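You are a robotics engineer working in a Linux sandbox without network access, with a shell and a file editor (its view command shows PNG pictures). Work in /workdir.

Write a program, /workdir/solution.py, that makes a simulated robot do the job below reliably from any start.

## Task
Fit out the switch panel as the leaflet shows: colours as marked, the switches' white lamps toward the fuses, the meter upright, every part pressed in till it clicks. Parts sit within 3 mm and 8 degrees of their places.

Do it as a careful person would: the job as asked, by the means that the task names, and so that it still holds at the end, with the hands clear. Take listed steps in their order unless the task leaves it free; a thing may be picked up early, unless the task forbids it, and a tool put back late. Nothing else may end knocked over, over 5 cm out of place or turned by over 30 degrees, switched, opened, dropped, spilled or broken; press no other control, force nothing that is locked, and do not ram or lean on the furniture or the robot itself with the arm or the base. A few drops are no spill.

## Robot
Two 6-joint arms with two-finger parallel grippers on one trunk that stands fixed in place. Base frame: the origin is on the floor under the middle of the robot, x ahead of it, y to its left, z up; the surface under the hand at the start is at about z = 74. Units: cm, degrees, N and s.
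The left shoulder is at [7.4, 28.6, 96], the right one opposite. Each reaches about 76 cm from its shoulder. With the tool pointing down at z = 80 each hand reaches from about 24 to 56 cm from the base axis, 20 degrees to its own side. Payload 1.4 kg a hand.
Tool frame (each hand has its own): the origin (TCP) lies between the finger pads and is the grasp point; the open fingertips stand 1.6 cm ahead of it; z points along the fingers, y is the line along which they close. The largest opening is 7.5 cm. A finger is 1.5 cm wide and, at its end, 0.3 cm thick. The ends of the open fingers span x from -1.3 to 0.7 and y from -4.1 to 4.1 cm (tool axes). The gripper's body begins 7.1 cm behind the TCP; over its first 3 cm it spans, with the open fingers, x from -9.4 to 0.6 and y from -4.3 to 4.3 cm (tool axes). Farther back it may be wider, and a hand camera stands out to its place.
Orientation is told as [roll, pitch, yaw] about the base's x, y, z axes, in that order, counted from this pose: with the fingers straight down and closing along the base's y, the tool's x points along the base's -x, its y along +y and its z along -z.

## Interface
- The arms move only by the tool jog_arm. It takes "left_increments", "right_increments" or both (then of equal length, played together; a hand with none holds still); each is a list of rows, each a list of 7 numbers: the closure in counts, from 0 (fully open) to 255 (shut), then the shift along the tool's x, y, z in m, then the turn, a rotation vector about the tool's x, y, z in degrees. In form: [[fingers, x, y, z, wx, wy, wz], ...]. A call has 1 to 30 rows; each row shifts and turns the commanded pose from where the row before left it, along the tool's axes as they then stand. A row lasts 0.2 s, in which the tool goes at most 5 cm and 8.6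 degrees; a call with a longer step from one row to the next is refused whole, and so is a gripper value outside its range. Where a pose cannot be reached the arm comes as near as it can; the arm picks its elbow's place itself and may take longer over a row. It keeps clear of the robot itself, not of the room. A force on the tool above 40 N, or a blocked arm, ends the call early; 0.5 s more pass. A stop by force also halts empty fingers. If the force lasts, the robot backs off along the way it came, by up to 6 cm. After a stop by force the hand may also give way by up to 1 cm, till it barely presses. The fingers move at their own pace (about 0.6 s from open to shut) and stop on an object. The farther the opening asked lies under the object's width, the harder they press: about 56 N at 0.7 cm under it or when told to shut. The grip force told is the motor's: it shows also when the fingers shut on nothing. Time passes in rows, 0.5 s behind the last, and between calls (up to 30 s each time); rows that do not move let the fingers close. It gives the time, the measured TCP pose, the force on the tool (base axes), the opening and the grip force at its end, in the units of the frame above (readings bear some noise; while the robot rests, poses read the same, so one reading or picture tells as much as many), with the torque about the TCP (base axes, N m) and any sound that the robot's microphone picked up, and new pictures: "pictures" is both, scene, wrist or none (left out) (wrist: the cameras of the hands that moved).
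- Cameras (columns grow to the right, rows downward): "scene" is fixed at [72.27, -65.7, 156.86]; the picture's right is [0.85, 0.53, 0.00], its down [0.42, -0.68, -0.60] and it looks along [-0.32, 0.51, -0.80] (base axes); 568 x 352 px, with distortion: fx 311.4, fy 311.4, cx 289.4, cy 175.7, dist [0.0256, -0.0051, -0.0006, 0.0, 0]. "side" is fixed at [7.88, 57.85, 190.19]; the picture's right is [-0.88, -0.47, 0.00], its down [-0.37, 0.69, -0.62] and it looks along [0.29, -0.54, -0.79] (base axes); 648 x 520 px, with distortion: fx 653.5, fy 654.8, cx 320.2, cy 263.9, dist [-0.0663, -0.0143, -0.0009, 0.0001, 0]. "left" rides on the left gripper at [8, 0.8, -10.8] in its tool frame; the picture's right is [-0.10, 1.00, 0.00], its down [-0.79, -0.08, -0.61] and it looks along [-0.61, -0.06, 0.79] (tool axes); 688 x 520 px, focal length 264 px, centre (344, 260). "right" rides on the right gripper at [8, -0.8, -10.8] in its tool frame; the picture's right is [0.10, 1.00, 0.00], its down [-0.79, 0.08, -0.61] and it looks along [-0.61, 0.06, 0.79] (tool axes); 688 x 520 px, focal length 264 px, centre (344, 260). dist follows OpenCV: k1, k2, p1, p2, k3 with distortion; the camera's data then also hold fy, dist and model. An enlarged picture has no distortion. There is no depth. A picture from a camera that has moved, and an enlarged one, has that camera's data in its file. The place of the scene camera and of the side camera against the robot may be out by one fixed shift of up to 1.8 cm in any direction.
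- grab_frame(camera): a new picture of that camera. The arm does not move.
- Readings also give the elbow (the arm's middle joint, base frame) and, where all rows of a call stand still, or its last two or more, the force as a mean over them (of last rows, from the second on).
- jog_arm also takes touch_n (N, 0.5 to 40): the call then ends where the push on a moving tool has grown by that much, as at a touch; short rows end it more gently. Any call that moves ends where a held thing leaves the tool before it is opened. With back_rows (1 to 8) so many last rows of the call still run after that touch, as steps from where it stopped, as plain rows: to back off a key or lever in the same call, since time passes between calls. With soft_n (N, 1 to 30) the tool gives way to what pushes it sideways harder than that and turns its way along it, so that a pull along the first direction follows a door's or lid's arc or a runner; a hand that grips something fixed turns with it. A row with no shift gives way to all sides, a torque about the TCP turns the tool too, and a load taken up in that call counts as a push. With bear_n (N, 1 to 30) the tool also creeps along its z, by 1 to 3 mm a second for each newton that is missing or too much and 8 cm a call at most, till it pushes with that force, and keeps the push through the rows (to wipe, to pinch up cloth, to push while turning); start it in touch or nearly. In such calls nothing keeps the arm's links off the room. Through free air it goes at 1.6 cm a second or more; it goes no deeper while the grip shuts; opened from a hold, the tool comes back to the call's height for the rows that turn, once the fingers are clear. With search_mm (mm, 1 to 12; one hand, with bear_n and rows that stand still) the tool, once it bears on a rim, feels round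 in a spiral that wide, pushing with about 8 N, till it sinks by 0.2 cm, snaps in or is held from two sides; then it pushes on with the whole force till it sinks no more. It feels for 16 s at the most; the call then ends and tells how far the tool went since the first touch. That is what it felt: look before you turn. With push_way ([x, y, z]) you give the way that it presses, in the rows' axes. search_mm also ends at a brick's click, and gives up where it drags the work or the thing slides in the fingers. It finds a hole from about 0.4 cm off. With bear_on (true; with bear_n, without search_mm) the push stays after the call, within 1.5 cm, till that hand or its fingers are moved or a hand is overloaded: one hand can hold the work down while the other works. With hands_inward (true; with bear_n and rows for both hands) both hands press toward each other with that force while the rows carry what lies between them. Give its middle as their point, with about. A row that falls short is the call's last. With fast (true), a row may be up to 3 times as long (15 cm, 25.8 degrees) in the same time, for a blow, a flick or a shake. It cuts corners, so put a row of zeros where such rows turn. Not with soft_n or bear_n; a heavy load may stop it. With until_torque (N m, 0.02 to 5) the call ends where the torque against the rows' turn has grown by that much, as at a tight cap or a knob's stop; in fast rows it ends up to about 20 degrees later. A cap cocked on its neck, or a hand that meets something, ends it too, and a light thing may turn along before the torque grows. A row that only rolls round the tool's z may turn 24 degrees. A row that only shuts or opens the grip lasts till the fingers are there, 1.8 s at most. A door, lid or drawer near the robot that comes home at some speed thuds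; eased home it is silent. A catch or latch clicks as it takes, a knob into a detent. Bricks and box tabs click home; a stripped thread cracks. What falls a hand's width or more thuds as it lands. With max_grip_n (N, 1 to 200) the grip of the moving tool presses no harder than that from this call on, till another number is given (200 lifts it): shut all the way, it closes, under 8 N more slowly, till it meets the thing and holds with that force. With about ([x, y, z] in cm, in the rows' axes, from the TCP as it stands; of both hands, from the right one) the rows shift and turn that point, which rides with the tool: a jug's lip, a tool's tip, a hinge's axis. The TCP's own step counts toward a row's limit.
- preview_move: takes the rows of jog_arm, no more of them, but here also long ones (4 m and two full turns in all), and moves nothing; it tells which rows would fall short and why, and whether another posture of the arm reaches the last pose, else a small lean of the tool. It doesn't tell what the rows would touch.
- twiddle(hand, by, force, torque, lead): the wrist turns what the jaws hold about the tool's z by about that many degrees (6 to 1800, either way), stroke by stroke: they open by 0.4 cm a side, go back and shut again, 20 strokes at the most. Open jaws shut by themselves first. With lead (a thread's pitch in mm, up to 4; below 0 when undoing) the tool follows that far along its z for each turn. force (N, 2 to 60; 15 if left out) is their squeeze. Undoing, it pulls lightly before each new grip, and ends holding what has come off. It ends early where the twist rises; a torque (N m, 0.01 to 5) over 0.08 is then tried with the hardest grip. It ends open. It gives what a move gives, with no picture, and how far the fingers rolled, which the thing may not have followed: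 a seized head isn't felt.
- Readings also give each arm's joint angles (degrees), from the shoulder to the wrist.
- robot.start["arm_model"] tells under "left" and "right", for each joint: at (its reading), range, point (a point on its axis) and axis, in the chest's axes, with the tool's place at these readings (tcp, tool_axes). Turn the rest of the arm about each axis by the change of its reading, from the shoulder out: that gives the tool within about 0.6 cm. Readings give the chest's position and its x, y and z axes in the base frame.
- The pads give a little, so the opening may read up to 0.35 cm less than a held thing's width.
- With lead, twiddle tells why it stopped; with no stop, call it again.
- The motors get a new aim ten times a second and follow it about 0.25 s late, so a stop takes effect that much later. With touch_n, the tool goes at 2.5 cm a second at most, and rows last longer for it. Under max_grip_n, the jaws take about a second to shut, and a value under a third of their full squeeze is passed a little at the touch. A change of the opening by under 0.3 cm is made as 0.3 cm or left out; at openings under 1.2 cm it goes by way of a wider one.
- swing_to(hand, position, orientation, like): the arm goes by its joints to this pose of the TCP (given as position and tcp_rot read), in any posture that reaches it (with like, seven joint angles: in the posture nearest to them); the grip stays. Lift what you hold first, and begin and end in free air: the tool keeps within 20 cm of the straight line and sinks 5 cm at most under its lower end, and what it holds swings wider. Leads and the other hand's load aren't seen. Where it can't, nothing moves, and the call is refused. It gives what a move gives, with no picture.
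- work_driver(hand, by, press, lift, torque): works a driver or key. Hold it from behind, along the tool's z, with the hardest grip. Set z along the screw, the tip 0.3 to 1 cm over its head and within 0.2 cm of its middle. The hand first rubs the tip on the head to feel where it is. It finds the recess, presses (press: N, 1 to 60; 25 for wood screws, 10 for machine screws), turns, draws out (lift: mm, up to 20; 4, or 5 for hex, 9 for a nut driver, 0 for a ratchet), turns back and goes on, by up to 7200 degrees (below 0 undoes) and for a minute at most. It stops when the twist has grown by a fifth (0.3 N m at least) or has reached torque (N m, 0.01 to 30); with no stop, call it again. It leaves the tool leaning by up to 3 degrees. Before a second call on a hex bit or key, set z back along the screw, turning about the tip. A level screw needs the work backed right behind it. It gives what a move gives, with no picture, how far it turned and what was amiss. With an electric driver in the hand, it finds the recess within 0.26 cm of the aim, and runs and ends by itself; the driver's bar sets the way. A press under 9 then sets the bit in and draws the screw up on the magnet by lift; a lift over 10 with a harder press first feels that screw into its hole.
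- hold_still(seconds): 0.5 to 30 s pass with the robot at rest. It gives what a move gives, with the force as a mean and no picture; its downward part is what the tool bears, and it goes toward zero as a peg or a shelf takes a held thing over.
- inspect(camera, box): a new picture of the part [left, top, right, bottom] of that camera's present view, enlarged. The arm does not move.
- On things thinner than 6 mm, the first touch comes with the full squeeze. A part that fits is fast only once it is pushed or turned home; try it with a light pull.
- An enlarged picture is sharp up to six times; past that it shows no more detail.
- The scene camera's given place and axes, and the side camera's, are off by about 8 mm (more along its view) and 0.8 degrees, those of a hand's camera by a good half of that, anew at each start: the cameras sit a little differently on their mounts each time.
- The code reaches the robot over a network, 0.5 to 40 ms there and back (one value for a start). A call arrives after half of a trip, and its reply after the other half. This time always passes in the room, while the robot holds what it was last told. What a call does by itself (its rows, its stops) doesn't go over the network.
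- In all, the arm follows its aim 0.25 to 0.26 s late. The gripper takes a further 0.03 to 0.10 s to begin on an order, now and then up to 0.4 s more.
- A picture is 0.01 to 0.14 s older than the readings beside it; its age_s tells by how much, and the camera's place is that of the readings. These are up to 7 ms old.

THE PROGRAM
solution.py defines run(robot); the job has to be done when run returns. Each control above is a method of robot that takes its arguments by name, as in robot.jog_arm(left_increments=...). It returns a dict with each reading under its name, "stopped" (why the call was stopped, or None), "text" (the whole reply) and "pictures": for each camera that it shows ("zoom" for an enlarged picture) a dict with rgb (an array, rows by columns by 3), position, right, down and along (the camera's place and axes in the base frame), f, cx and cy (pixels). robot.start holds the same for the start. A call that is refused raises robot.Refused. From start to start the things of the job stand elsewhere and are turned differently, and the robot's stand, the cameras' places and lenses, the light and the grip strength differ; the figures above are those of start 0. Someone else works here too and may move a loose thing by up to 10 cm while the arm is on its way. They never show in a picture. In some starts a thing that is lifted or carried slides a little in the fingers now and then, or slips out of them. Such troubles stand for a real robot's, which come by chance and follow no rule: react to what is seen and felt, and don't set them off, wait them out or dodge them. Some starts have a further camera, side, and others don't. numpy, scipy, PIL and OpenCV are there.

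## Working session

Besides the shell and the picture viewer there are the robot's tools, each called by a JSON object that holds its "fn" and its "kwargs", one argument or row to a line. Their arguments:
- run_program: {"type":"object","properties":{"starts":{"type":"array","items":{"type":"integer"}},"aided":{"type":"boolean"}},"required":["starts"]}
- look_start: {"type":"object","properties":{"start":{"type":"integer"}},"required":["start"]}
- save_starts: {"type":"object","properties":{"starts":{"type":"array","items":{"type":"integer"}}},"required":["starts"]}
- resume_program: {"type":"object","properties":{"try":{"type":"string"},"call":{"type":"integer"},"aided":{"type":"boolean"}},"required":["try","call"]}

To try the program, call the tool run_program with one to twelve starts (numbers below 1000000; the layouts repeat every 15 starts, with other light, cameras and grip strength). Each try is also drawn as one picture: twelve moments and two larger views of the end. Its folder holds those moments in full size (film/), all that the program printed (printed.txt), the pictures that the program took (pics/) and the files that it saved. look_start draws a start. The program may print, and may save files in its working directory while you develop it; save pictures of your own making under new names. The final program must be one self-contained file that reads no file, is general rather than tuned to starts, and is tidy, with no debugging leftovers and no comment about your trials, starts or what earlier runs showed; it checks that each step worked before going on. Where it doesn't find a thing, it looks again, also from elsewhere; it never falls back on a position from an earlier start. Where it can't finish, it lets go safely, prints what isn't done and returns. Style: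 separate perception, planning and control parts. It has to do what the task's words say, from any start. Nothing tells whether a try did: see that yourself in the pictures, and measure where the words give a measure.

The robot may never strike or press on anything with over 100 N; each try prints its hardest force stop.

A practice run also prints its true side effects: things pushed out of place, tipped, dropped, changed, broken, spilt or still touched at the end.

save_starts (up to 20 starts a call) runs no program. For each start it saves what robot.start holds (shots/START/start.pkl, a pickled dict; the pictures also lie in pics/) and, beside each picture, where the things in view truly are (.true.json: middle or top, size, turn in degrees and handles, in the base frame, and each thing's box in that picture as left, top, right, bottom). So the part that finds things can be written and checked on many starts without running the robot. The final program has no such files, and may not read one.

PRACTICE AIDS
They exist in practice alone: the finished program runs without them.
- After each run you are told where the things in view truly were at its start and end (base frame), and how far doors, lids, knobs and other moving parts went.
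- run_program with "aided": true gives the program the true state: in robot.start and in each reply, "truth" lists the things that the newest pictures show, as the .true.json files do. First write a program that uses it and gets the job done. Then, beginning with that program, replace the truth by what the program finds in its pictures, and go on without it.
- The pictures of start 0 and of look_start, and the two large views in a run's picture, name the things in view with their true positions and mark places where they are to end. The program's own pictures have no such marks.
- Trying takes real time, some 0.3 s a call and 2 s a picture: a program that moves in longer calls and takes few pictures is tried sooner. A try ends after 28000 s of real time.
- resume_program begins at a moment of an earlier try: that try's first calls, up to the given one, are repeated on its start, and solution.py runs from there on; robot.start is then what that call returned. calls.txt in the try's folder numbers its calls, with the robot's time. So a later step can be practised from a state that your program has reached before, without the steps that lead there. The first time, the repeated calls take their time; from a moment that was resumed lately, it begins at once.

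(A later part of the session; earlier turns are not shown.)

```bash
cd /workdir && cat dev/t5.py dev/u1.py dev/y11.py dev/cache2.py dev/spy.py dev/log.py build.py
```

```text
from t3 import *
exec(open('mapd.py').read())
LEAF={0:(80.9,-11.7,-93),4:(86.8,7.6,-92),5:(80.4,9.7,-84)}
def scene_of(s):
    sc=true_scene(s,np.random.default_rng(s));x,y,a=LEAF.get(s,(sc.panel[0,3]+32.3,sc.panel[1,3],-90))
    if s in LEAF or 'panel leaflet' not in things(s): sc.others[LEAFLET]=pose(rot((a+90)*EZ)@rot(90*EX),[x,y,TABLE])
    sc.others.setdefault(WOODEN_BLOCK,pose(rot(-90*EZ),[sc.panel[0,3]+9,sc.panel[1,3]-26.2,TABLE]))
    return sc
def describe(ch,sc,k,m):
    if m is None: return 'NONE'
    c=ch[HANDS.index(m.hand)];b=sc.bodies(without=k);tool=shift(m.point)@m.stance if isinstance(m,Touch) else m.start@m.grasp
    g=gap_to(b,carried(tool,hand_balls(m.opening)));bl=blind_costs(c,b,tool[None],apply(sc.loose[k],k.shape.centre)+.2*EZ)[0]
    x=f'{m.hand[0]}{tilt_of(tool):.0f}'+(f' way{m.way[:2].round()}' if isinstance(m,Touch) else f'>{tilt_of(m.goal@m.grasp):.0f}')
    return f"{getattr(m,'purpose','DRAG')} {x} c{m.cost:.1f}"+(f' g{g:.1f}' if g<.6 else '')+(' BLIND' if bl else '')+(f' m{joint_margin(c.joints_for(tool)):.0f}' if joint_margin(c.joints_for(tool))<6 else '')
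def play(ch,sc,k,out,lines):
    for n in range(7):
        m=next_move(ch,sc,k,(),False);out.append(describe(ch,sc,k,m))
        if m is None: sc.loose.pop(k);return
        a=apply(sc.loose[k],k.shape.centre)
        if isinstance(m,Touch): sc.loose[k]=shift(m.way)@sc.loose[k];lines.append((a,a+m.way,(0,0,255)))
        elif m.purpose=='fit': sc.loose.pop(k);sc.fitted[k]=k.seat;return
        else: sc.loose[k]=m.goal
    out.append('LOOP')
if __name__=='__main__':
  for s in map(int,sys.argv[1:]):
    st=pickle.load(open(f'/workdir/shots/{s}/start.pkl','rb'));ch=[Chain(st,h) for h in HANDS];sc=scene_of(s);print('==',s,sc.panel[:2,3])
    for k in PARTS:
        if k not in sc.loose: continue
        t=time.time();out=[];p=apply(sc.loose[k],k.shape.centre)[:2].round();play(ch,sc,k,out,[]);print(s,k.name,p,' | '.join(out),f't{time.time()-t:.0f}',flush=True)
from st import *
ch,sc=load('034_start70',900)
def d(m): return 'None' if m is None else f'{m.purpose} {m.cost:.1f} {m.hand[0]}{tilt_of(m.start@m.grasp):.0f}>{tilt_of(m.goal@m.grasp):.0f}'
for k in [FUSE_COVER,FUSES[0],PARTS[5],*PARTS[9:]]:
    t=time.time();print(k.name,len(Grasps.of(k).poses),len(Grasps.of(k,True).poses),f'{time.time()-t:.0f}s',[[round(angle_between(T[2,:3],r[2,:3])) for T in Ts] for Ts,r in zip(k.tipped,k.steady)])
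    for i,r in enumerate(k.rests):
        if not i: continue
        s=copy.copy(sc);s.loose=dict(sc.loose);s.fitted={o:o.seat for o in PARTS[:PARTS.index(k)]}
        for o in s.fitted: s.loose.pop(o,None)
        s.loose.pop(FUSE_COVER,None)
        out=[];t=time.time()
        for yaw in (0,50,110):
            s.loose[k]=shift([30,-30,TABLE])@turn(EZ,yaw)@r
            m=tipping_transfer(ch,s,k)
            out.append(d(m)+(f' ->{settled(k,m.goal)[2,:3].round(1)}' if m else ''))
        print('  ',i,r[2,:3],out,f'{time.time()-t:.0f}s',flush=True)
# probe: first entries are spoiled on purpose, to practise recovery
CAP=2700
import zlib
_enter=Handler.enter;SPOILED=set();RNG=[];CHOSEN=[]
FUSE_OFFS=[(0,-.8),(0,.8),(0,-1.05),(0,1.05),(.7,0),(-.7,0),(0,-.45),(0,.45),(.3,-.6),(0,-.9)]
def _bad(s,arm,mouth,way):
    k=arm.grip.kind
    if not RNG:
        RNG.append(np.random.default_rng(zlib.crc32(str(arm.robot.start['right_position']).encode()+str(arm.wood).encode())));r=RNG[0]
        CHOSEN.extend([FUSES[i] for i in r.choice(4,2,replace=False)]+[FUSE_COVER]+[PARTS[5+r.integers(4)],PARTS[9+r.integers(3)]])
    r=RNG[0]
    if k in SPOILED or k not in CHOSEN: return _enter(s,arm,mouth,way)
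    SPOILED.add(k)
    if k.flat: off=FUSE_OFFS[r.integers(len(FUSE_OFFS))]
    elif k.over: off=[(.45,0),(-.45,0),(.3,0),(-.3,0),(0,.3),(0,-.3)][r.integers(6)]
    else: a=r.uniform(0,6.28);d=r.uniform(.4,1.3);off=(d*np.cos(a),d*np.sin(a))
    print('   SPOIL',k.name,off)
    T=mouth@shift([*off,0]);g=arm.grip
    arm.reach(g.tools(T@shift(.3*EZ)@way.slant))
    if k.flat or k.over:
        arm.glide([(arm.aim_for(g.tools(T@way.slant@shift(-.6*EZ)),-1.*EZ,T[:3,3]),10)],shake=.2)
    return .6
Handler.enter=_bad
import os
KINDS={k.name:k for k in PARTS}
def start_number(robot):
    for s in range(15):
        st=pickle.load(open(f'/workdir/shots/{s}/start.pkl','rb'))
        if np.allclose(st['right_position'],robot.start['right_position'],atol=.05) and np.allclose(st['left_position'],robot.start['left_position'],atol=.05): return s
def restore(J,st,resumed=False):
    sc=J.scene;nm=lambda d:{KINDS[k]:v for k,v in d.items()}
    sc.panel,sc.loose,sc.fitted,sc.lost,sc.surveyed=st['panel'],nm(st['loose']),nm(st['fitted']),nm(st['lost']),True
    sc.others={s:T for s,T in zip((LEAFLET,WOODEN_BLOCK),st['others']) if T is not None}
    J.done={KINDS[k] for k in st['done']}
    for h,a in J.arms.items():
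        d=st['arms'][h];a.chain.given_mount,a.chain.foot=d['given'],d['foot'];a.chain.set_errors(np.r_[d['errors'],np.zeros(len(a.chain.SPREAD)-len(d['errors']))]);a.wood=d['wood']
        if resumed:
            a.closure,a.aim=d['closure'],d['aim'];a.note(a.robot.start)
            if d['grip']: a.grip=Grip(KINDS[d['grip'][0]],*d['grip'][1:])
        else: a.reset_aim();a.move([PARKED[h]],settle=False)
    if resumed and st['active']: J.lookout.active=J.arms[st['active']]
_survey=Job.survey
def _quick(J):
    s=start_number(J.arms['left'].robot);f=f'/workdir/dev/states/{s}.pkl'
    if os.path.exists(f): print('cached',s);restore(J,pickle.load(open(f,'rb')))
    else: _survey(J)
Job.survey=_quick
import traceback,re
CAP=1900;SHOTS=[];T0=time.time();CLOCK=[0];KEEP=False;CALLS=[0];WAIT=[0]
def _draw(view,shape,T,txt):
    pts,n,px,sc,f=find_edges(shape,T,view,.06);im=np.ascontiguousarray(view.rgb[:,:,::-1]);u=view.project(apply(T,pts)) if len(pts) else []
    for a,b,g in zip(u,px,f): cv2.circle(im,tuple(np.round(a*8).astype(int)),10,(0,255,0) if g and np.linalg.norm(a-b)<2 else (255,0,255),-1,cv2.LINE_AA,3)
    cv2.putText(im,txt,(3,500),0,.8,(0,255,255),2);n=len(SHOTS);SHOTS.append(txt);cv2.imwrite(f'f{n:03d}.jpg',im,[1,80]);return n
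def _spy(name,viewarg,guess=None):
    f=globals()[name]
    def g(*a,**k):
        t=time.time();r=f(*a,**k);v=a[viewarg]
        if isinstance(r,Finding):
            d=twist_of(inv(a[guess])@r.pose) if guess else twist_of(inv(a[1]@r.kind.seat)@r.pose) if name[0] in 'ps' else np.r_[r.pose[2,:3],r.pose[:3,3]]
            n=_draw(v,r.kind.shape,r.pose,f'{name[:5]} {r.support:.2f} {r.share:.2f} {r.in_sight:.1f}');print(f'   f{n} {name[:5]} {r.kind.name} su{r.support:.2f} sh{r.share:.2f} in{r.in_sight:.1f}',d,'' if r.sure else 'UNSURE')
            if KEEP or not r.sure or r.share<.8: pickle.dump((name,r.kind.name,pack(v),[x for x in a if isinstance(x,np.ndarray)]),open(f'f{n:03d}.pkl','wb'))
        elif name=='near_panel':
            n=_draw(v,PANEL,a[0] if r is None else r,'panel');print(f'   f{n} panel','UNSURE' if r is None else twist_of(inv(a[0])@r))
            if r is None: pickle.dump((name,None,pack(v),[a[0]]),open(f'f{n:03d}.pkl','wb'))
        else:
            n=len(SHOTS);SHOTS.append(0);cv2.imwrite(f'f{n:03d}.jpg',v.rgb[:,:,::-1],[1,80]);print(f'   f{n} {name} none',[k.name for k in a[0]],a[2])
            pickle.dump((name,[k.name for k in a[0]],pack(v),a[2:]),open(f'f{n:03d}.pkl','wb'))
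        return r
    globals()[name]=g
_spy('track',2,1);_spy('held_finding',2,1);_spy('plugged_finding',2);_spy('stuck_finding',2);_spy('near_panel',1);_spy('recognise',1)
def stamp(): return f'[{CLOCK[0]:.0f}s c{CALLS[0]} r{time.time()-T0:.0f} p{time.process_time():.0f}]'
def _wrap(cls,name,info=lambda *a:'',after=None):
    f=getattr(cls,name)
    def g(self,*a,**k):
        if info: print(stamp(),name,info(self,*a))
        r=f(self,*a,**k)
        if after: print('   ->',after(self,r,*a))
        return r
    setattr(cls,name,g)
class Counted:
    def __init__(s,r): s._r=r
    def __getattr__(s,n):
        f=getattr(s._r,n)
        if n in('start','Refused'): return f
        def g(**k):
            if CALLS[0]>CAP: raise KeyboardInterrupt
            r=f(**k);CALLS[0]+=1;CLOCK[0]=r.get('time',CLOCK[0])
            x=[l[:150] for l in r['text'].split('\n') if l and not l.startswith(('left_','right_','chest','time','stops so')) and 'joints allow a turn' not in l]
            if x and (n=='jog_arm' or 'snap' in r['text']): print('   TEXT',x)
            return r
        return g
def state(J):
    sc=J.scene;nm=lambda d:{k.name:v for k,v in d.items()}
    return dict(panel=sc.panel,loose=nm(sc.loose),fitted=nm(sc.fitted),lost=nm(sc.lost),others=[sc.others.get(LEAFLET),sc.others.get(WOODEN_BLOCK)],surveyed=sc.surveyed,done=[k.name for k in J.done],active=J.lookout.active and J.lookout.active.hand,
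        arms={h:dict(errors=a.chain.errors,wood=a.wood,closure=a.closure,aim=a.aim,given=a.chain.given_mount,foot=a.chain.foot,grip=a.grip and (a.grip.kind.name,a.grip.pose,a.grip.width,a.grip.opening)) for h,a in J.arms.items()})
STATES={}
_att=Job.attempt
def _attempt(J,step,*a):
    STATES[CALLS[0]]=state(J);pickle.dump(STATES,open('states.pkl','wb'))
    def logged(*a):
        try: step(*a)
        except Exception as e:
            if not isinstance(e,Setback): print('EXCEPTION',traceback.format_exc())
            raise
    print(stamp(),'STEP',step.__name__,*[getattr(x,'name',x) for x in a])
    return _att(J,logged,*a)
Job.attempt=_attempt
_wrap(Job,'carry',lambda s,k,t:f'{k.name} {t.purpose} c{t.cost:.1f} {t.hand} w{t.width:.2f} lean{tilt_of(t.start@t.grasp):.0f}>{tilt_of(t.goal@t.grasp):.0f} at{t.start[:2,3]} to{t.goal[:2,3]} tip{apply(t.grasp,TIP)}')
_wrap(Job,'fit',None,lambda s,r,k:f'RESULT {k.name} done={k in s.done} proud={s.scene.fitted[k][2,3]-k.seat[2,3] if k in s.scene.fitted else 9:.2f} panel{s.scene.panel[:2,3]} {heading(s.scene.panel[:3,0]):.1f}')
_wrap(Handler,'pick',None,lambda s,r,a,k,t:f'picked open{a.opening:.2f} vs plan {twist_of(a.grip.pose@t.grasp)}')
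_wrap(Handler,'put_down');_wrap(Handler,'insert');_wrap(Handler,'drag',lambda s,k,t:f'{k.name} c{t.cost:.1f} {t.hand} {t.point} {t.way} lean{tilt_of(t.stance):.0f}')
_wrap(Handler,'enter',None,lambda s,r,a,m,w:f'enter {w.way[:2]} depth{r:.2f} rel{twist_of(inv(m)@a.tool@a.grip.pose)} lean{tilt_of(a.tool):.0f}')
_wrap(Lookout,'seek',lambda s,k,*a:f'{len(k)} {a}',lambda s,r,k,*a:f'missing {[x.name for x in k if x not in s.scene.loose]}')
_wrap(Lookout,'seek_panel');_wrap(Lookout,'survey_furniture',after=lambda s,r:[T[:2,3] for T in s.scene.others.values()])
PUSH=[]
_pt=Arm.pushing_tool
def _pt2(s,F,p):
    r=_pt(s,F,p);PUSH.append(f'{np.linalg.norm(F):.0f}:{apply(r,TIP)[2]:.2f}');return r
Arm.pushing_tool=_pt2
_bd=Arm.bear_down
def _bd2(s,t,p,tr):
    PUSH.clear();c=s.clicks
    try: _bd(s,t,p,tr)
    finally: print(f'   press {s.hand} lean{tilt_of(t.stance):.0f} str{t.strength:.0f} top{p[2]:.2f} travel{tr:.2f} clicks{s.clicks-c}',*PUSH)
Arm.bear_down=_bd2
_re=Arm.reach
def _re2(s,T,**k):
    _re(s,T,**k);m=apply(s.tool,TIP)-apply(T,TIP)
    if np.linalg.norm(m)>.2: print('   reach miss',m)
Arm.reach=_re2
_np=near_panel;_sp=Lookout.seek_panel
def _sp2(L,*a):
    global near_panel
    def both(P,v):
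        r=_np(P,v)
        if r is not None and len(L.scene.fitted)>5:
            f=find_panel(panel_with(tuple(L.scene.fitted)),View(v.rgb,v.lens,v.camera,v.wood,v.blinds[:5]));print('   findpanel',f and (round(f.share,2),f.count,twist_of(inv(r)@f.pose)))
        return r
    near_panel=both
    try: return _sp(L,*a)
    finally: near_panel=_np
Lookout.seek_panel=_sp2
_cal=calibrate;LASTCAL=[]
def calibrate(sightings,panel):
    r=_cal(sightings,panel);LASTCAL[:]=sightings
    if len(sightings)==20: pickle.dump([(s.chain.hand,s.q,s.in_camera,s.whitening) for s in sightings]+[{s.chain.hand:(s.chain.foot,s.chain.given_mount,s.chain.fingertips,s.chain.errors) for s in sightings},r],open('sightings.pkl','wb'));print('   calib miss',np.array([s.miss(r) for s in sightings]),r[:2,3])
    return r
_run=run
def run(robot):
    try: _run(Counted(robot))
    except KeyboardInterrupt: print('CAPPED')
    finally: print(stamp(),'END')
import pickle,time,builtins
np.set_printoptions(precision=2,suppress=True,linewidth=190)
LOG=open('log.txt','w')
def print(*a): builtins.print(*a,file=LOG,flush=True)
def pack(v): return (v.rgb,v.lens,v.camera,v.wood,v.blinds)
import glob,sys
parts=[open(f).read().strip('\n') for f in sorted(glob.glob('/workdir/src/*.py'))]
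text='\n\n\n'.join(parts)+'\n'
open('/workdir/dev/sol.py','w').write(text)
if len(sys.argv)>1:
    extra=''.join('\n\n'+open(f).read() for f in sys.argv[1:] if f!='final')
    open('/workdir/solution.py','w').write(text+extra)
print(len(text.split('\n')),'lines')
```

```bash
cd /workdir && cat src/g4_touches.py src/f3_recognising.py
```

```text
# =============================================================================================
# Planning: pressing and dragging with the shut fingers
# =============================================================================================

STIFFNESS = np.radians([80, 80, 80, 10, 10, 10.0])       # N m a degree, of each joint's motor
MOST_BEND, MOST_BEND_IN_ALL = 9.0, 11.8                 # degrees; more counts as a blocked arm


class Touch:
    """A hand, the point that its fingertips touch, and the tool's pose from there.

    A drag has a way to go; a press has the strength that the arm can keep up in this stance.
    """

    def __init__(self, hand, point, stance, opening=0.0, way=None, strength=None, cost=0.0):
        self.hand, self.point, self.stance, self.opening = hand, point, stance, opening
        self.way, self.strength, self.cost = way, strength, cost


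def stances(count, steepest, rolled):
    """Random poses of the hand in which its fingertips bear on the origin; level unless rolled."""
    yaws, leans, rolls = np.random.default_rng(0).uniform(0, [360, steepest, 360], (count, 3)).T
    rolls = rolls if rolled else 180 * (rolls > 180)
    R = (turn(EZ, yaws) @ turn(EY, leans) @ turn(EZ, rolls) @ pose(TOOL_DOWN))[:, :3, :3]
    weights = np.exp(-(R[:, 2] @ (FINGERTIP_CORNERS - TIP).T) / 0.06)
    lowest = weights @ FINGERTIP_CORNERS / weights.sum(axis=1, keepdims=True)
    return pose(R) @ shift(-lowest if rolled else -(lowest + TIP) / 2)


def torques(chain, q, point, force):
    """The joints' torques for a force with which the tool pushes at a point."""
    return np.asarray(force, float) @ jacobian(chain.frames(q), point)[..., 3:, :] / 100


def top_of(kind, T):
    """Where a finger from above meets the part, over the middle of its main body."""
    middle = apply(T, (kind.shape if kind.flat else kind).solids[0].vertices.mean(axis=0))
    share = min(ray_entry(moved_planes(T, solid.planes), middle + 10 * EZ, middle[None])[0]
                for solid in kind.solids)
    return middle + 10 * (1 - share) * EZ


def gripping_stances(panel, bite):
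    """Poses of the hand in which its jaws, closing along the panel, reach so far below the origin."""
    R = (pose(panel[:3, :3]) @ turn(EX, np.arange(-36, 43, 1.5))[:, None] @ turn(EZ, np.array([90, 270]))
         @ pose(TOOL_DOWN)).reshape(-1, 4, 4) @ shift(bite / 2 * EZ - TIP)
    return shift(np.outer(-bite - apply(R, FINGERTIP_CORNERS)[..., 2].min(axis=1), EZ)) @ R


def pressing_touch(chains, scene, kind):
    """The way to press a part home in which the arm is strongest and least apt to slip, or None."""
    point, bodies = top_of(kind, scene.panel @ scene.fitted[kind]), scene.bodies(without=kind)
    if kind.bite:
        choices, opening = gripping_stances(scene.panel, kind.bite), np.ptp(kind.corners[:, 0]) + 2 * JAW_ROOM
    else:
        choices, opening = stances(4000, 42, rolled=False), kind.hollow
    along = np.abs(choices[:, :3, 0] @ scene.panel[:3, 0]) * (kind.plug[1] < 1.5)
    best, lowest = None, np.inf
    for chain in chains:
        q = chain.joints_for(shift(point) @ choices)
        bends = np.abs(torques(chain, q, point, -EZ)) / STIFFNESS
        strengths = np.minimum(MOST_BEND / bends.max(axis=1),
                               MOST_BEND_IN_ALL / np.linalg.norm(bends, axis=1))
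        costs = np.where(joint_margin(q) > 4, 150 / strengths + along ** 2, np.inf)
        kept = np.argsort(costs)[:300]
        openings = np.full(len(kept), opening)
        costs = costs[kept] + sum(tool_costs(chain, bodies, shift(place) @ choices[kept], openings, 4)
                                  for place in (point + EZ, top_of(kind, scene.panel @ kind.seat))) / 2
        if costs.min() < lowest:
            k, lowest = kept[costs.argmin()], costs.min()
            best = Touch(chain.hand, point, choices[k], opening, strength=min(strengths[k], 30))
    return best


def dragging_ways(chains, bodies, kind, start):
    """The free straight ways to drag a part, the first being none, and the cost of gripping it after each."""
    point, feet = top_of(kind, start), np.array([chain.base[:3, 3] for chain in chains])
    ways = np.array([[0, 0, 0]] + [length * rot(angle * EZ) @ EX for length in (2.5, 5, 8, 12, 17)
                                   for angle in range(0, 360, 15)])
    rim = np.c_[apply(start, kind.corners), np.zeros(len(kind.corners))]
    gaps = gap_to(bodies, carried(shift(np.linspace(0, ways, 20)), rim))
    free = np.all(gaps >= np.minimum(0.8, gaps[0] - 0.05), axis=0)
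    ways = ways[free & (point[0] + ways[:, 0] > min(point[0] - 1, 30))]
    grasps = AskewGrasps(kind, start, lambda tools: np.arange(len(tools)) < 1500)
    picks = np.hstack([pick_costs(chain, bodies, kind, grasps, shift(ways) @ start) for chain in chains])
    distances = np.linalg.norm((point + ways)[:, None, :2] - feet[:, :2], axis=2).min(axis=1)
    costs = np.minimum(np.sort(picks, axis=1)[:, :4].T, 9 + 0.2 * np.maximum(distances - 58, 0)).mean(axis=0)
    return ways, costs + 0.06 * np.linalg.norm(ways, axis=1)


def dragging_touch(chains, scene, kind, doubts=()):
    """A way to drag a part over the table by its top toward where it can be gripped, or None."""
    start, bodies = scene.loose[kind], scene.bodies(without=kind)
    if not on_table(kind, start):
        return None
    point = top_of(kind, start)
    ways, costs = dragging_ways(chains, bodies, kind, start)
    tippiness = 2 * (point[2] - TABLE) / np.sort(kind.shape.high - kind.shape.low)[1]
    costs += tippiness + 4 * CARRY_COST
    choices, options, best = stances(12000, 66, rolled=True), [], None
    if kind.flat:       # shut fingertips in line with the blades could wedge between them
        choices = choices[np.abs(choices[:, :3, 1] @ start[:3, 0]) < 0.85]
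    for chain in chains:
        tools = shift(point) @ choices
        first = (tool_costs(chain, bodies, tools, np.zeros(len(tools)), margin=1)
                 + blind_costs(chain, bodies, tools, point)
                 + doubt_costs(chain, kind, doubts, inv(start) @ tools))
        usable = np.argsort(first)[:min(np.isfinite(first).sum(), 600)]
        options.append((chain, usable[::len(usable) // 100 + 1], first))
    for k in np.argsort(costs):
        if costs[k] > costs[0] - 0.5 or costs[k] + 2 > cost_of(best):
            break
        path = shift(point + np.linspace(0, ways[k], int(np.linalg.norm(ways[k]) / 2) + 2))
        for chain, usable, first in options:
            tools = (path[:, None] @ choices[usable]).reshape(-1, 4, 4)
            along = tool_costs(chain, bodies, tools, np.zeros(len(tools)), margin=1).reshape(len(path), -1)
            risks = np.maximum(along.max(axis=0), first[usable])
            best = cheapest([best] + [Touch(chain.hand, point, choices[n], way=ways[k], cost=costs[k] + risk)
                                      for n, risk in zip(usable, risks)])
    return best


def next_move(chains, scene, kind, doubts=(), staged=False):
    """The least risky carry or drag that takes a loose part on toward its place, or None."""
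    best = next_transfer(chains, scene, kind, doubts, staged)
    handy = at_free_spot(chains, scene, kind)
    remedies = (tipping_transfer, fetching_transfer) if handy else (fetching_transfer, dragging_touch)
    for plan, least_cost in zip(remedies, (4.5, 7.5)):
        if cost_of(best) > least_cost:
            best = cheapest([best, plan(chains, scene, kind, doubts)])
    return best


def neighbours(scene, kind):
    """The other loose parts that lie close to this one, the nearest first."""
    skin = np.c_[apply(scene.loose[kind], kind.skin), np.zeros(len(kind.skin))]
    gaps = {other: gap_to([Body(T, other.hull, other.corners)], skin, far=16)
            for other, T in scene.loose.items() if other is not kind}
    return sorted((other for other in gaps if gaps[other] < 16), key=gaps.get)


def in_the_way(chains, scene, kind, cost):
    """A neighbour that is worth moving first, as the part is so costly to take; or None."""
    movable = [other for other in neighbours(scene, kind)[:3]
               if cost_of(next_move(chains, scene, other, staged=True)) < cost]
    for count in range(len(movable)):
        if cost_of(next_move(chains, scene.without(movable[:count + 1]), kind)) < cost - 2:
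            return movable[count]
    return None


def shut_in(chains, scene, kind):
    """Whether a loose part lies so close to the panel that the parts before it would bar the way to it."""
    if kind not in scene.loose:
        return False
    x, y, _ = apply(inv(scene.panel) @ scene.loose[kind], kind.shape.centre)
    if abs(x) > 24 or y < -9:
        return False
    later = cost_of(next_move(chains, scene.by_turn_of(kind), kind))
    return later > 4.5 and later > cost_of(next_move(chains, scene, kind, staged=True)) + 1
# =============================================================================================
# Perception: telling the parts and their poses, on the bench, in the hand and in the panel
# =============================================================================================

# How far a pose may stray from the expected one: degrees about three axes, then cm along them.
RESTING = [1.5, 1.5, 15, 1, 1, 0.1]
STAYING = [1, 1, 8, 0.5, 0.5, 0.2]
LEANING = [25, 25, 25, 1, 1, 0.3]
GRIPPED = [0.3, 0.3, 0.3, 0.02, 0.02, 0.02]
PINCHED = [2, 4, 2, 0.25, 0.1, 0.25]
SLIPPED = [12, 25, 12, 0.6, 0.2, 0.6]
PLUGGED = [4, 4, 2, 0.12, 0.12, 0.8]
PROPPED = [8, 8, 8, 0.5, 0.5, 0.3]


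class Finding:
    """A part's pose as fitted to a view, and how well outlines and colours bear it out.

    Where it is known which part to expect, very good outlines do without the colours.
    """

    def __init__(self, kind, guess, view, spread, reach=0.4, least_share=0.68, least_support=0.1,
                 known=False, style=Patch, **options):
        reaches = [r for r in (0.7, 0.4, 0.25, 0.12, 0.07, 0.05) if r <= reach]
        fit = fit_shape(kind.shape, guess, [view], spread, reaches, **options)
        patch = patch_for(kind.shape, view, apply(fit.pose, kind.shape.centre), 0.3, 2, style=style)
        self.kind, self.pose, self.share = kind, fit.pose, fit.share * (fit.count > 25)
        self.support, self.in_sight = patch.support(kind.shape, fit.pose)
        self.score = (self.support + self.share) / 2 * ramp(self.in_sight, 0, 0.3)
        outlined = known and self.share > (0.74 if kind.clear else 0.8)
        self.sure = outlined or self.share > least_share and self.support > least_support


def best_of(findings):
    return max(findings, key=lambda finding: finding.score, default=None)


def either_way(kind, T):
    """The pose, and for a part with a mark also the pose with the mark at the other end."""
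    return [T, T @ turn(EZ, 180)] if kind.marked else [T]


def leaning_finding(kind, guesses, view, height):
    """The best fit of a part that leans on something, with its foot at this height."""
    tilts = [np.eye(4)] + [turn(rot(angle * EZ) @ EX, 22) for angle in range(0, 360, 60)]
    finding = best_of(Finding(kind, about(apply(T, kind.shape.centre), tilt) @ T, view, LEANING)
                      for T in guesses for tilt in tilts)
    finding = Finding(kind, finding.pose, view, LEANING)
    ray = apply(finding.pose, kind.shape.centre) - view.eye
    finding.pose = shift(ray / ray[2] * (height - foot_of(kind, finding.pose))) @ finding.pose
    return finding


def resting_finding(kind, view, near, slack):
    """The likeliest pose of a part that lies on a level top, close to a point of that top."""
    guesses = rough_poses(kind.shape, kind.rests, view, near, slack, count=6)
    findings = sorted((Finding(kind, T, view, RESTING) for T in guesses), key=lambda f: -f.score)
    best = findings[0]
    if best.support < 0:
        return best
    slides = (-1.2, -0.6, 0, 0.6, 1.2) if kind.shape.radius > 5 else (0,)
    best = best_of([best] + [Finding(kind, T @ shift(slide * EX), view, RESTING)
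                             for T in either_way(kind, best.pose) for slide in slides])
    if best.share < 0.8 and best.support > 0.25:
        leaning = leaning_finding(kind, [finding.pose for finding in findings[:3]], view, near[2])
        if leaning.share > max(best.share + 0.15, 0.8):
            return leaning
    return best


def tumbled_finding(kind, view, near, slack):
    """Like resting_finding, but of a part that is propped up at any angle."""
    poses = [pose(align(down, -EZ)) @ shift(-kind.shape.centre)
             for down in itertools.product((-1, 0, 1), repeat=3) if np.count_nonzero(down) > 1]
    rests = [shift(-foot_of(kind, T) * EZ) @ T for T in poses]
    return leaning_finding(kind, rough_poses(kind.shape, rests, view, near, slack), view, near[2])


def dark_finding(kind, view, near, slack):
    """Like resting_finding, but of a black part on the panel, where it may have tilted into a hole."""
    poses = [turn(axis, angle) @ shift(-kind.shape.centre)
             for angle in (15, 30, 48, 80) for axis in (EX, -EX, EY, -EY)]
    rests = [kind.rests[0]] + [shift(-(foot_of(kind, T) + 0.7 * (T[2, 2] > 0.5)) * EZ) @ T for T in poses]
    guesses = rough_poses(kind.shape, rests, view, near, slack, count=8, fineness=1.3, style=MarkPatch)
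    return best_of(Finding(kind, T, view, PROPPED, 0.25, least_support=0.25, style=MarkPatch)
                   for T in guesses)


def borne(kind, T, tops):
    """Whether a part in this pose neither hangs over the table and the tops, nor sinks into them."""
    points = apply(T, kind.skin)
    under = [np.where(depth_in(planes, points * [1, 1, 0] + (height - 0.5) * EZ) > 0.3, height, TABLE)
             for height, planes in tops]
    return (-1.3 if kind.dark else -0.6) < np.min(points[:, 2] - np.max(under, axis=0)) < 0.6


def recognise(kinds, view, point, slack, tops):
    """The part of these kinds that the view shows near a point, on the table or on one of the tops.

    tops are pairs of a height and the convex body whose top it is.
    """
    nears = [view.on_level(view.project(point), height + 0.6) - 0.6 * EZ for height, _ in tops]
    nears = [near for near, (_, planes) in zip(nears, tops)
             if depth_in(planes, near - 0.2 * EZ) > -slack / 2]
    nears.append(view.on_level(view.project(point), TABLE + 0.6) - 0.6 * EZ)

    def likeliest(*searches):
        findings = [search(kind, view, near, slack + 0.3 * kind.shape.radius)
                    for search in searches for kind in kinds for near in nears
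                    if (search is dark_finding) == (kind.dark and near[2] > TABLE + 3)]
        return best_of(finding for finding in findings
                       if finding.sure and finding.in_sight > 0.5 and borne(finding.kind, finding.pose, tops))

    best = likeliest(resting_finding, dark_finding)
    if len(nears) > 1 and (best is None or best.share < 0.8):
        tumbled = likeliest(tumbled_finding)
        if tumbled and tumbled.share > max(best.share + 0.15 if best else 0, 0.88):
            return tumbled
    return best


def track(kind, guess, view):
    """The fit of a part that has stayed about where it was."""
    _, slid = patch_for(kind.shape, view, apply(guess, kind.shape.centre), 1.4).slide(kind.shape, guess)
    findings = [Finding(kind, T, view, STAYING, reach, known=True)
                for T in (guess, slid) for reach in (0.25, 0.7)]
    return best_of(finding for finding in findings if finding.in_sight >= min(findings[0].in_sight, 0.2))


def pinched(kind, in_hand, grasp, square):
    """A part's pose in the hand after the jaws have centred it, and maybe squared it up."""
    along = in_hand[1, :3]
    axis = np.sign(along) * (np.abs(along) == np.abs(along).max())
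    planned = angle_between(grasp[:3, 1], axis) < 1
    T = about(TIP, pose(align(in_hand[:3, :3] @ axis, EY))) @ in_hand if square or planned else in_hand
    return shift(-apply(T, apply(grasp, TIP) if planned else kind.shape.centre)[1] * EY) @ T


def held_finding(kind, guess, view, tool):
    """The fit of a part in the hand; it may have slid or swung, and its colours may be in shade."""
    options = dict(least_support=-0.6, known=True, axes=tool[:3, :3])
    best = best_of(Finding(kind, guess, view, PINCHED, reach, **options) for reach in (0.25, 0.7))
    if best.share < 0.8:
        slips = [tool @ about(TIP, nudge(twist * size)) @ inv(tool)
                 for twist in np.diag([0, 18, 0, 0.5, 0, 0.5])[[1, 3, 5]] for size in (-2, -1, 1, 2)]
        other = best_of(Finding(kind, slip @ guess, view, SLIPPED, **options) for slip in slips)
        if other.sure and other.score > best.score + 0.1:
            return other
    unmoved = Finding(kind, guess, view, GRIPPED, 0.12, **options)
    return unmoved if unmoved.sure and unmoved.share > best.share - 0.06 else best


def plugged_finding(kind, panel, view):
    """The fit of a part that stands in its place at whatever depth, or rides on the rail with one end."""
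    guesses = [shift(-depth * EZ) for depth in np.arange(kind.depth, 0, -0.35)]
    if kind.over:
        slope = np.degrees(kind.depth / kind.plug[0])
        guesses += [shift([along, 0, -kind.depth / 2]) @ turn(EY, np.sign(along) * slope)
                    for along in (-0.7, -0.3, 0.3, 0.7)]
    return best_of(Finding(kind, panel @ kind.mouth @ T, view, PLUGGED, 0.25, 0.82 if kind.dark else 0.68,
                           known=kind.clear, axes=panel[:3, :3]) for T in guesses)


def stands_in(kind, T):
    """Whether a part with this pose in the panel's frame has gone into its place, and straight."""
    slant = np.abs(T[2, :2])
    depth = kind.mouth[2, 3] - T[2, 3]
    return np.all((slant < 0.12) & (slant * kind.plug < 0.38)) and depth > (0.08 if kind.flat else 0.2)


def stuck_finding(kind, panel, view):
    """The fit of a part that has stuck at a slant in the mouth of its place."""
    if kind.dark:
        return dark_finding(kind, view, (panel @ kind.mouth)[:3, 3], 3)
    return best_of(Finding(kind, panel @ kind.mouth @ turn(axis, angle) @ shift(-0.2 * EZ), view, LEANING)
                   for axis in (EX, EY) for angle in (-24, -12, 12, 24))


def near_panel(panel, view):
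    """The panel's pose as this view shows it, if it has stayed about where it was; else None."""
    for spread, reaches, least in (([0.6, 0.6, 1.2, 0.4, 0.4, 0.15], (0.25, 0.12, 0.07), 35),
                                   ([0.6, 0.6, 4, 1.5, 1.5, 0.15], (1.5, 1, 0.7, 0.4, 0.25, 0.12, 0.07), 55)):
        fit = fit_shape(PANEL, panel, [view], spread, reaches)
        if fit.count > least and fit.share > np.interp(fit.count, [50, 100], [0.8, 0.62]):
            return fit.pose
    return None


def settled(kind, T):
    """The pose in which a part that is let go in this pose, just over the table, comes to rest."""
    rest = rest_pose(kind.shape, -T[2, :3])
    tipped = align(T[:3, :3] @ rest[2, :3], EZ) @ T[:3, :3]
    return pose(tipped @ rest[:3, :3].T, [*apply(T, kind.shape.centre)[:2], TABLE]) @ rest


def grounded(kind, T):
    """A part's pose as seen, rid of the slight errors that would have it hang over the table or sink in."""
    if not on_table(kind, T):
        return T
    rest = settled(kind, T)
    return rest if angle_between(rest[2, :3], T[2, :3]) < 6 else shift((TABLE - foot_of(kind, T)) * EZ) @ T
```

```bash
cd /workdir && cat src/d_catalogue.py; cat dev/st.py dev/lg.sh; ls dev/states
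```

```text
# The panel's frame: origin in the middle of its face, x along it, y toward the fuses, z up.
# A part's frame: origin in the middle of the end that goes in first, axes as the panel's.

TABLE = 74.0
PANEL_HEIGHT = 3.8
RAIL_HEIGHT = 0.95
COLUMNS = (-10.5, -6.5, -2.5, 1.5)
SWITCH_COLOURS = ("yellow", "blue", "green", "red")
FUSE_COLOURS = ("orange", "red", "blue", "yellow")
SWITCH_ROW, FUSE_ROW = -2.0, 4.0
COVER_AT, METER_AT, OUTLET_AT, KEY_AT = (-4.5, FUSE_ROW), (8.8, 3.6), (10.6, -2.0), (5.8, -2.0)


def panel_shape():
    arc = np.radians(np.arange(0, 91, 30))
    outline = [0.57 * np.c_[np.cos(arc + k * np.pi / 2), np.sin(arc + k * np.pi / 2)]
               + np.multiply(signs, [12.92, 6.22])
               for k, signs in enumerate([(1, 1), (-1, 1), (-1, -1), (1, -1)])]
    prisms = [Prism("black", np.concatenate(outline), 0.18 - PANEL_HEIGHT, 0),
              block("hole", 15.4, 1.4, 0, RAIL_HEIGHT, COVER_AT),
              block("hole", 1.245, 0.845, 0, 0, KEY_AT), block("hole", 4.445, 2.445, 0, 0, METER_AT),
              disc("hole", 2.845, 0, 0, OUTLET_AT)]
    for x, switch, fuse in zip(COLUMNS, SWITCH_COLOURS, FUSE_COLOURS):
        prisms += [block("hole", 2.045, 3.645, 0, 0, (x, SWITCH_ROW)),
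                   block("hole", 1.945, 0.545, RAIL_HEIGHT, RAIL_HEIGHT, (x, FUSE_ROW)),
                   block(switch, 2.43, 0.43, 0.02, 0.02, (x, -4.6)),
                   block(fuse, 0.84, 0.84, 0.02, 0.02, (x - 0.9, 2.0))]
    return Shape(prisms, spacing=0.25)


def fuse_shape(colour):
    blades = [block("metal", 0.53, 0.05, 0, 0.675, (x, 0)) for x in (-0.465, 0.465)]
    return Shape([block(colour, 1.88, 0.51, 0.675, 1.9, bevel=0.06)] + blades, spacing=0.09)


def switch_shape(colour):
    return Shape([block(colour, 2.0, 3.58, 0, 2.0, bevel=0.11),
                  block("black", 2.4, 4.2, 1.98, 2.31, bevel=0.1),
                  block(colour, 1.95, 3.36, 2.3, 3.5, bevel=0.2),
                  block("white", 1.17, 0.83, 3.51, 3.51, (0, 0.93))])


def meter_shape():
    scale = [block(colour, 1.24, 0.45, 2.83, 2.83, (x, 0.65))
             for colour, x in (("red", -1.24), ("yellow", 0), ("green", 1.24))]
    return Shape([block("black", 4.4, 2.4, 0, 1.8, bevel=0.11),
                  block("black", 5.0, 3.0, 1.8, 2.8, bevel=0.12),
                  block("white", 4.45, 2.44, 2.82, 2.82)] + scale)


PANEL = panel_shape()
COVER = Shape(frame("white", 16.08, 2.13, 0.29, 0, 0.45) + frame("white", 16.0, 2.05, 0.28, 2.35, 2.38))
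OUTLET = Shape([disc("black", 2.8, 0, 1.94, bevel=0.1), disc("black", 3.6, 1.94, 3.0),
                disc("metal", 2.39, 3.0, 3.0), disc("black", 1.95, 3.01, 3.01)])
KEY = Shape([block("red", 2.95, 0.66, 1.92, 3.79, bevel=0.17), disc("red", 2.0, 1.6, 1.92),
             block("red", 1.17, 0.77, 0, 1.6, bevel=0.08)])
WOODEN_BLOCK = Shape([block("timber", 19.0, 5.0, 0, 1.7), block("hole", 1.3, 0.9, 1.7, 1.7, (7, 0))]
                     + [block("hole", 2.0, 0.6, 1.7, 1.7, (x, 0)) for x in (-7, -3.5, 0, 3.5)], 0.25)

LEAFLET = Shape([Prism("white", [[-9.65, 0], [9.65, 0], [0, 26.5]], -21, 21)], spacing=0.8)


class Kind:
    """A part: its shape, how it may lie, and where and how it goes into the panel.

    rests are the directions that may point down; on the first few, steady, it may be set down.
    jaws are its axes along which it can be gripped, and turns the turns that leave it alike.
    It starts to go in at the height mouth, is home depth lower, and its fit is plug wide.
    """

    def __init__(self, name, shape, at, mouth, depth, plug, rests, steady, jaws, turns=(0, 180),
                 solids=None, squeeze=30, over=False, hollow=0.0, bite=0.0):
        self.name, self.shape, self.colour = name, shape, shape.prisms[0].colour
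        self.colours = {self.colour, "white"} if name == "volt meter" else {self.colour}
        self.mouth, self.depth, self.plug = shift([*at, mouth]), depth, np.array(plug)
        self.seat = self.mouth @ shift(-depth * EZ)
        self.rests = [rest_pose(shape, down) for down in rests]
        self.steady = self.rests[:steady]
        self.tipped = np.array([list(tipped_poses(shape, rest)) for rest in self.steady])
        self.jaws, self.turns = jaws, turn(EZ, np.array(turns))
        self.marked = len(turns) == 1
        self.clear, self.dark = shape is COVER, self.colour == "black"
        self.flat = np.min(shape.high - shape.low) < 1
        self.solids, self.squeeze = solids or shape.solids, squeeze
        self.over = over        # it goes over a rail instead of into a hole
        self.hollow = hollow    # the gap that the fingertips leave when they press on its top
        self.bite = bite        # a slender part is pressed home in a grip that covers this much of it
        vertices = np.concatenate([solid.vertices for solid in self.solids])
        self.hull, self.corners = hull_planes(vertices), vertices[ConvexHull(vertices).vertices]
        self.skin = np.r_[self.corners, shape.core[::len(shape.core) // 40]]


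def foot_of(kind, T):
    """The height of a part's lowest point."""
    return apply(T, kind.corners)[..., 2].min(axis=-1)


def on_table(kind, T):
    return abs(foot_of(kind, T) - TABLE) < 0.7


FUSES = [Kind(colour + " fuse", fuse_shape(colour), (x, FUSE_ROW), RAIL_HEIGHT, 0.92, (1.9, 0.5),
              [EY, EX, EZ], 1, (EX, EY, EZ), solids=[block(colour, 1.88, 0.51, 0, 1.9)], bite=0.6)
         for colour, x in zip(FUSE_COLOURS, COLUMNS)]
FUSE_COVER = Kind("fuse cover", COVER, COVER_AT, RAIL_HEIGHT, RAIL_HEIGHT, (15.4, 1.4),
                  [-EZ, EY, EZ], 2, (EY, EZ), solids=[block("white", 16.0, 2.06, 0, 2.38)],
                  squeeze=15, over=True)
SWITCHES = [Kind(colour + " switch", switch_shape(colour), (x, SWITCH_ROW), 0, 1.98, (2.0, 3.6),
                 [-EZ, (1, 0, -0.1), (-1, 0, -0.1), (0, 1, -0.15), (0, -1, -0.15), EZ], 3,
                 (EX, EY, EZ), turns=(0,)) for colour, x in zip(SWITCH_COLOURS, COLUMNS)]
VOLT_METER = Kind("volt meter", meter_shape(), METER_AT, 0, 1.8, (4.4, 2.4),
                  [-EZ, (0, 1, -0.15), (0, -1, -0.15), (1, 0, -0.15), (-1, 0, -0.15), EZ], 3,
                  (EX, EY, EZ), turns=(0,))
POWER_OUTLET = Kind("power outlet", OUTLET, OUTLET_AT, 0, 1.94, (2.8, 2.8),
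                    [-EZ, (0, 1, -0.2), EZ], 2, (EX,), turns=range(0, 360, 20), hollow=2.5)
MASTER_KEY = Kind("master key", KEY, KEY_AT, 0, 1.6, (1.2, 0.8),
                  [(0, 1, 0.35), (0, 1, -0.35), EX, EZ, -EZ], 1, (EX, EY), squeeze=60, bite=1.2)
PARTS = [*FUSES, FUSE_COVER, *SWITCHES, VOLT_METER, POWER_OUTLET, MASTER_KEY]   # the leaflet's order


@functools.lru_cache(maxsize=None)
def panel_with(kinds):
    """The panel's shape with these parts pressed home; the clear cover and its contents left out."""
    filled = [kind.seat[:2, 3] for kind in kinds]
    shown = [kind for kind in kinds if FUSE_COVER not in kinds or kind not in [*FUSES, FUSE_COVER]]
    bare = [prism for prism in PANEL.prisms
            if not any(np.allclose(prism.outline.mean(axis=0), at, atol=0.1) for at in filled)]
    parts = [prism.moved(kind.seat[:3, 3]) for kind in shown for prism in kind.shape.prisms]
    return Shape(bare + parts, spacing=0.25)


# The hand, in the tool's frame. A finger's outline as x, z, and its thickness at each z.
FINGER_OUTLINE = np.array([[0.6, -7.1], [0.6, 1.58], [-0.48, 1.58], [-1.65, 0], [-3.3, -2], [-5, -4],
                           [-9.4, -5.6], [-9.4, -7.1]])
FINGER_THICKNESS = ([-7.1, -5.5, -3.5, -1.5, 0, 1.58], [2.35, 2.35, 1.45, 0.75, 0.42, 0.28])
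PALM = corners([-9.4, -4.6, -10.1], [0.6, 4.6, -5.6])
TIP = np.array([0.06, 0, 1.58])
FINGERTIP_CORNERS = corners([-0.48, -0.28, 1.58], [0.6, 0.28, 1.58])       # of the shut hand
WIDEST = 7.5


def finger_points(outline, opening):
    """Points on the inner and outer faces of the two fingers."""
    x, z = outline.T
    thickness = np.interp(z, *FINGER_THICKNESS)
    return [np.concatenate([np.c_[x, side * (opening / 2 + share * thickness), z] for share in (0, 1)])
            for side in (-1, 1)]


def hand_blinds(tool, opening):
    """The fingers and the palm as convex bodies."""
    tips = finger_points(np.r_[FINGER_OUTLINE[1:6], [[0.6, -4]]], opening)
    roots = finger_points(np.r_[FINGER_OUTLINE[[0, 5, 6, 7]], [[0.6, -4]]], opening)
    return [moved_planes(tool, hull_planes(points)) for points in tips + roots + [PALM]]


def dense_outline():
    points = []
    for start, end in zip(FINGER_OUTLINE[:-1], FINGER_OUTLINE[1:]):
        share = 0.0
        while share < 1:
            points.append(start + share * (end - start))
            share += np.interp(points[-1][1], [-5, 0], [1.6, 0.45]) / np.linalg.norm(end - start)
    return np.array(points + [[-0.3, 0.5], [-0.8, -0.7], [-1.3, -2], [-2, -3.5]])


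def doubted(balls):
    """Balls that allow for more doubt the farther they lie from the fingertips."""
    distance = np.linalg.norm((balls[:, :3] - TIP)[:, ::2], axis=1)
    return np.c_[balls[:, :3], balls[:, 3] + 0.04 * np.maximum(distance - 0.6, 0)]


FINGER_BALLS = doubted(np.array([[*point, 0] for points in finger_points(dense_outline(), 0)
                                 for point in points]))
HAND_BALLS = doubted(np.array(
    [[x, y, -8.6, 1.7] for x in (-8.2, -5.7, -3.2, -0.7) for y in (-3.4, -1.1, 1.1, 3.4)]
    + [[-4.4, 0, z, 3.3] for z in (-12, -14.5, -17, -19.5)]
    + [[x, 0, -12.3, 1.0] for x in (0, 2, 4, 6)]
    + [[*point, 0.3] for point in apply(pose(rot(-37.6 * EY), [8.7, 0, -11.8]),
                                        corners([-1, -1.9, -1], [1, 1.9, 1]))]))
LINK_BALLS = {1: [[0, 0, z, 4.5] for z in (8, 14, 20, 26)],
              2: [[x, 0, 6, 4.2] for x in (0, 6, 12, 18, 24.5)],
              3: [[3.5, 0, 0, 4], [7.4, 0, 0, 3.8], [7.4, 0, 4, 3.6], [7.4, 0, 7, 3.6]]}


def hand_balls(opening):
    """The hand as points with radii, at one opening or at each of several."""
    sides = np.r_[np.repeat([-0.5, 0.5], len(FINGER_BALLS) // 2), np.zeros(len(HAND_BALLS))]
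    return np.r_[FINGER_BALLS, HAND_BALLS] + np.multiply.outer(opening, np.outer(sides, [0, 1, 0, 0]))


def carried(T, balls):
    balls = np.asarray(balls, float)
    points = apply(T, balls[..., :3])
    return np.concatenate([points, np.broadcast_to(balls[..., 3:], points.shape[:-1] + (1,))], -1)


def link_balls(frames):
    return np.concatenate([carried(frames[link], balls) for link, balls in LINK_BALLS.items()], -2)
from dv import *
np.set_printoptions(precision=2,suppress=True,linewidth=190)
KINDS={k.name:k for k in PARTS}
def load(run,call):
    S=pickle.load(open(f'/workdir/runs/{run}/states.pkl','rb'));st=S[max(c for c in S if c<=call)]
    s0=pickle.load(open(f'/workdir/shots/{int(run.split("start")[1])%15}/start.pkl','rb'));ch=[Chain(s0,h) for h in HANDS]
    for c in ch:
        d=st['arms'][c.hand];c.given_mount,c.foot=d['given'],d['foot'];c.set_errors(d['errors'])
    sc=Scene();nm=lambda d:{KINDS[k]:v for k,v in d.items()}
    sc.panel,sc.loose,sc.fitted,sc.lost,sc.surveyed=st['panel'],nm(st['loose']),nm(st['fitted']),nm(st['lost']),True
    sc.others={s:T for s,T in zip((LEAFLET,WOODEN_BLOCK),st['others']) if T is not None}
    return ch,sc
#!/bin/bash
# usage: dev/lg.sh run_dir [from-regex]
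grep -v "^   TEXT \[\"\(left\|right\) joints allow a turn about the tool's z of: [^']*\"\(, 'stops so far: [^']*'\)\?\] None" runs/$1/log.txt | cut -c1-${W:-200} | sed -n "/${2:-.}/,\$p"
0.pkl
12.pkl
2.pkl
4.pkl
5.pkl
7.pkl
```

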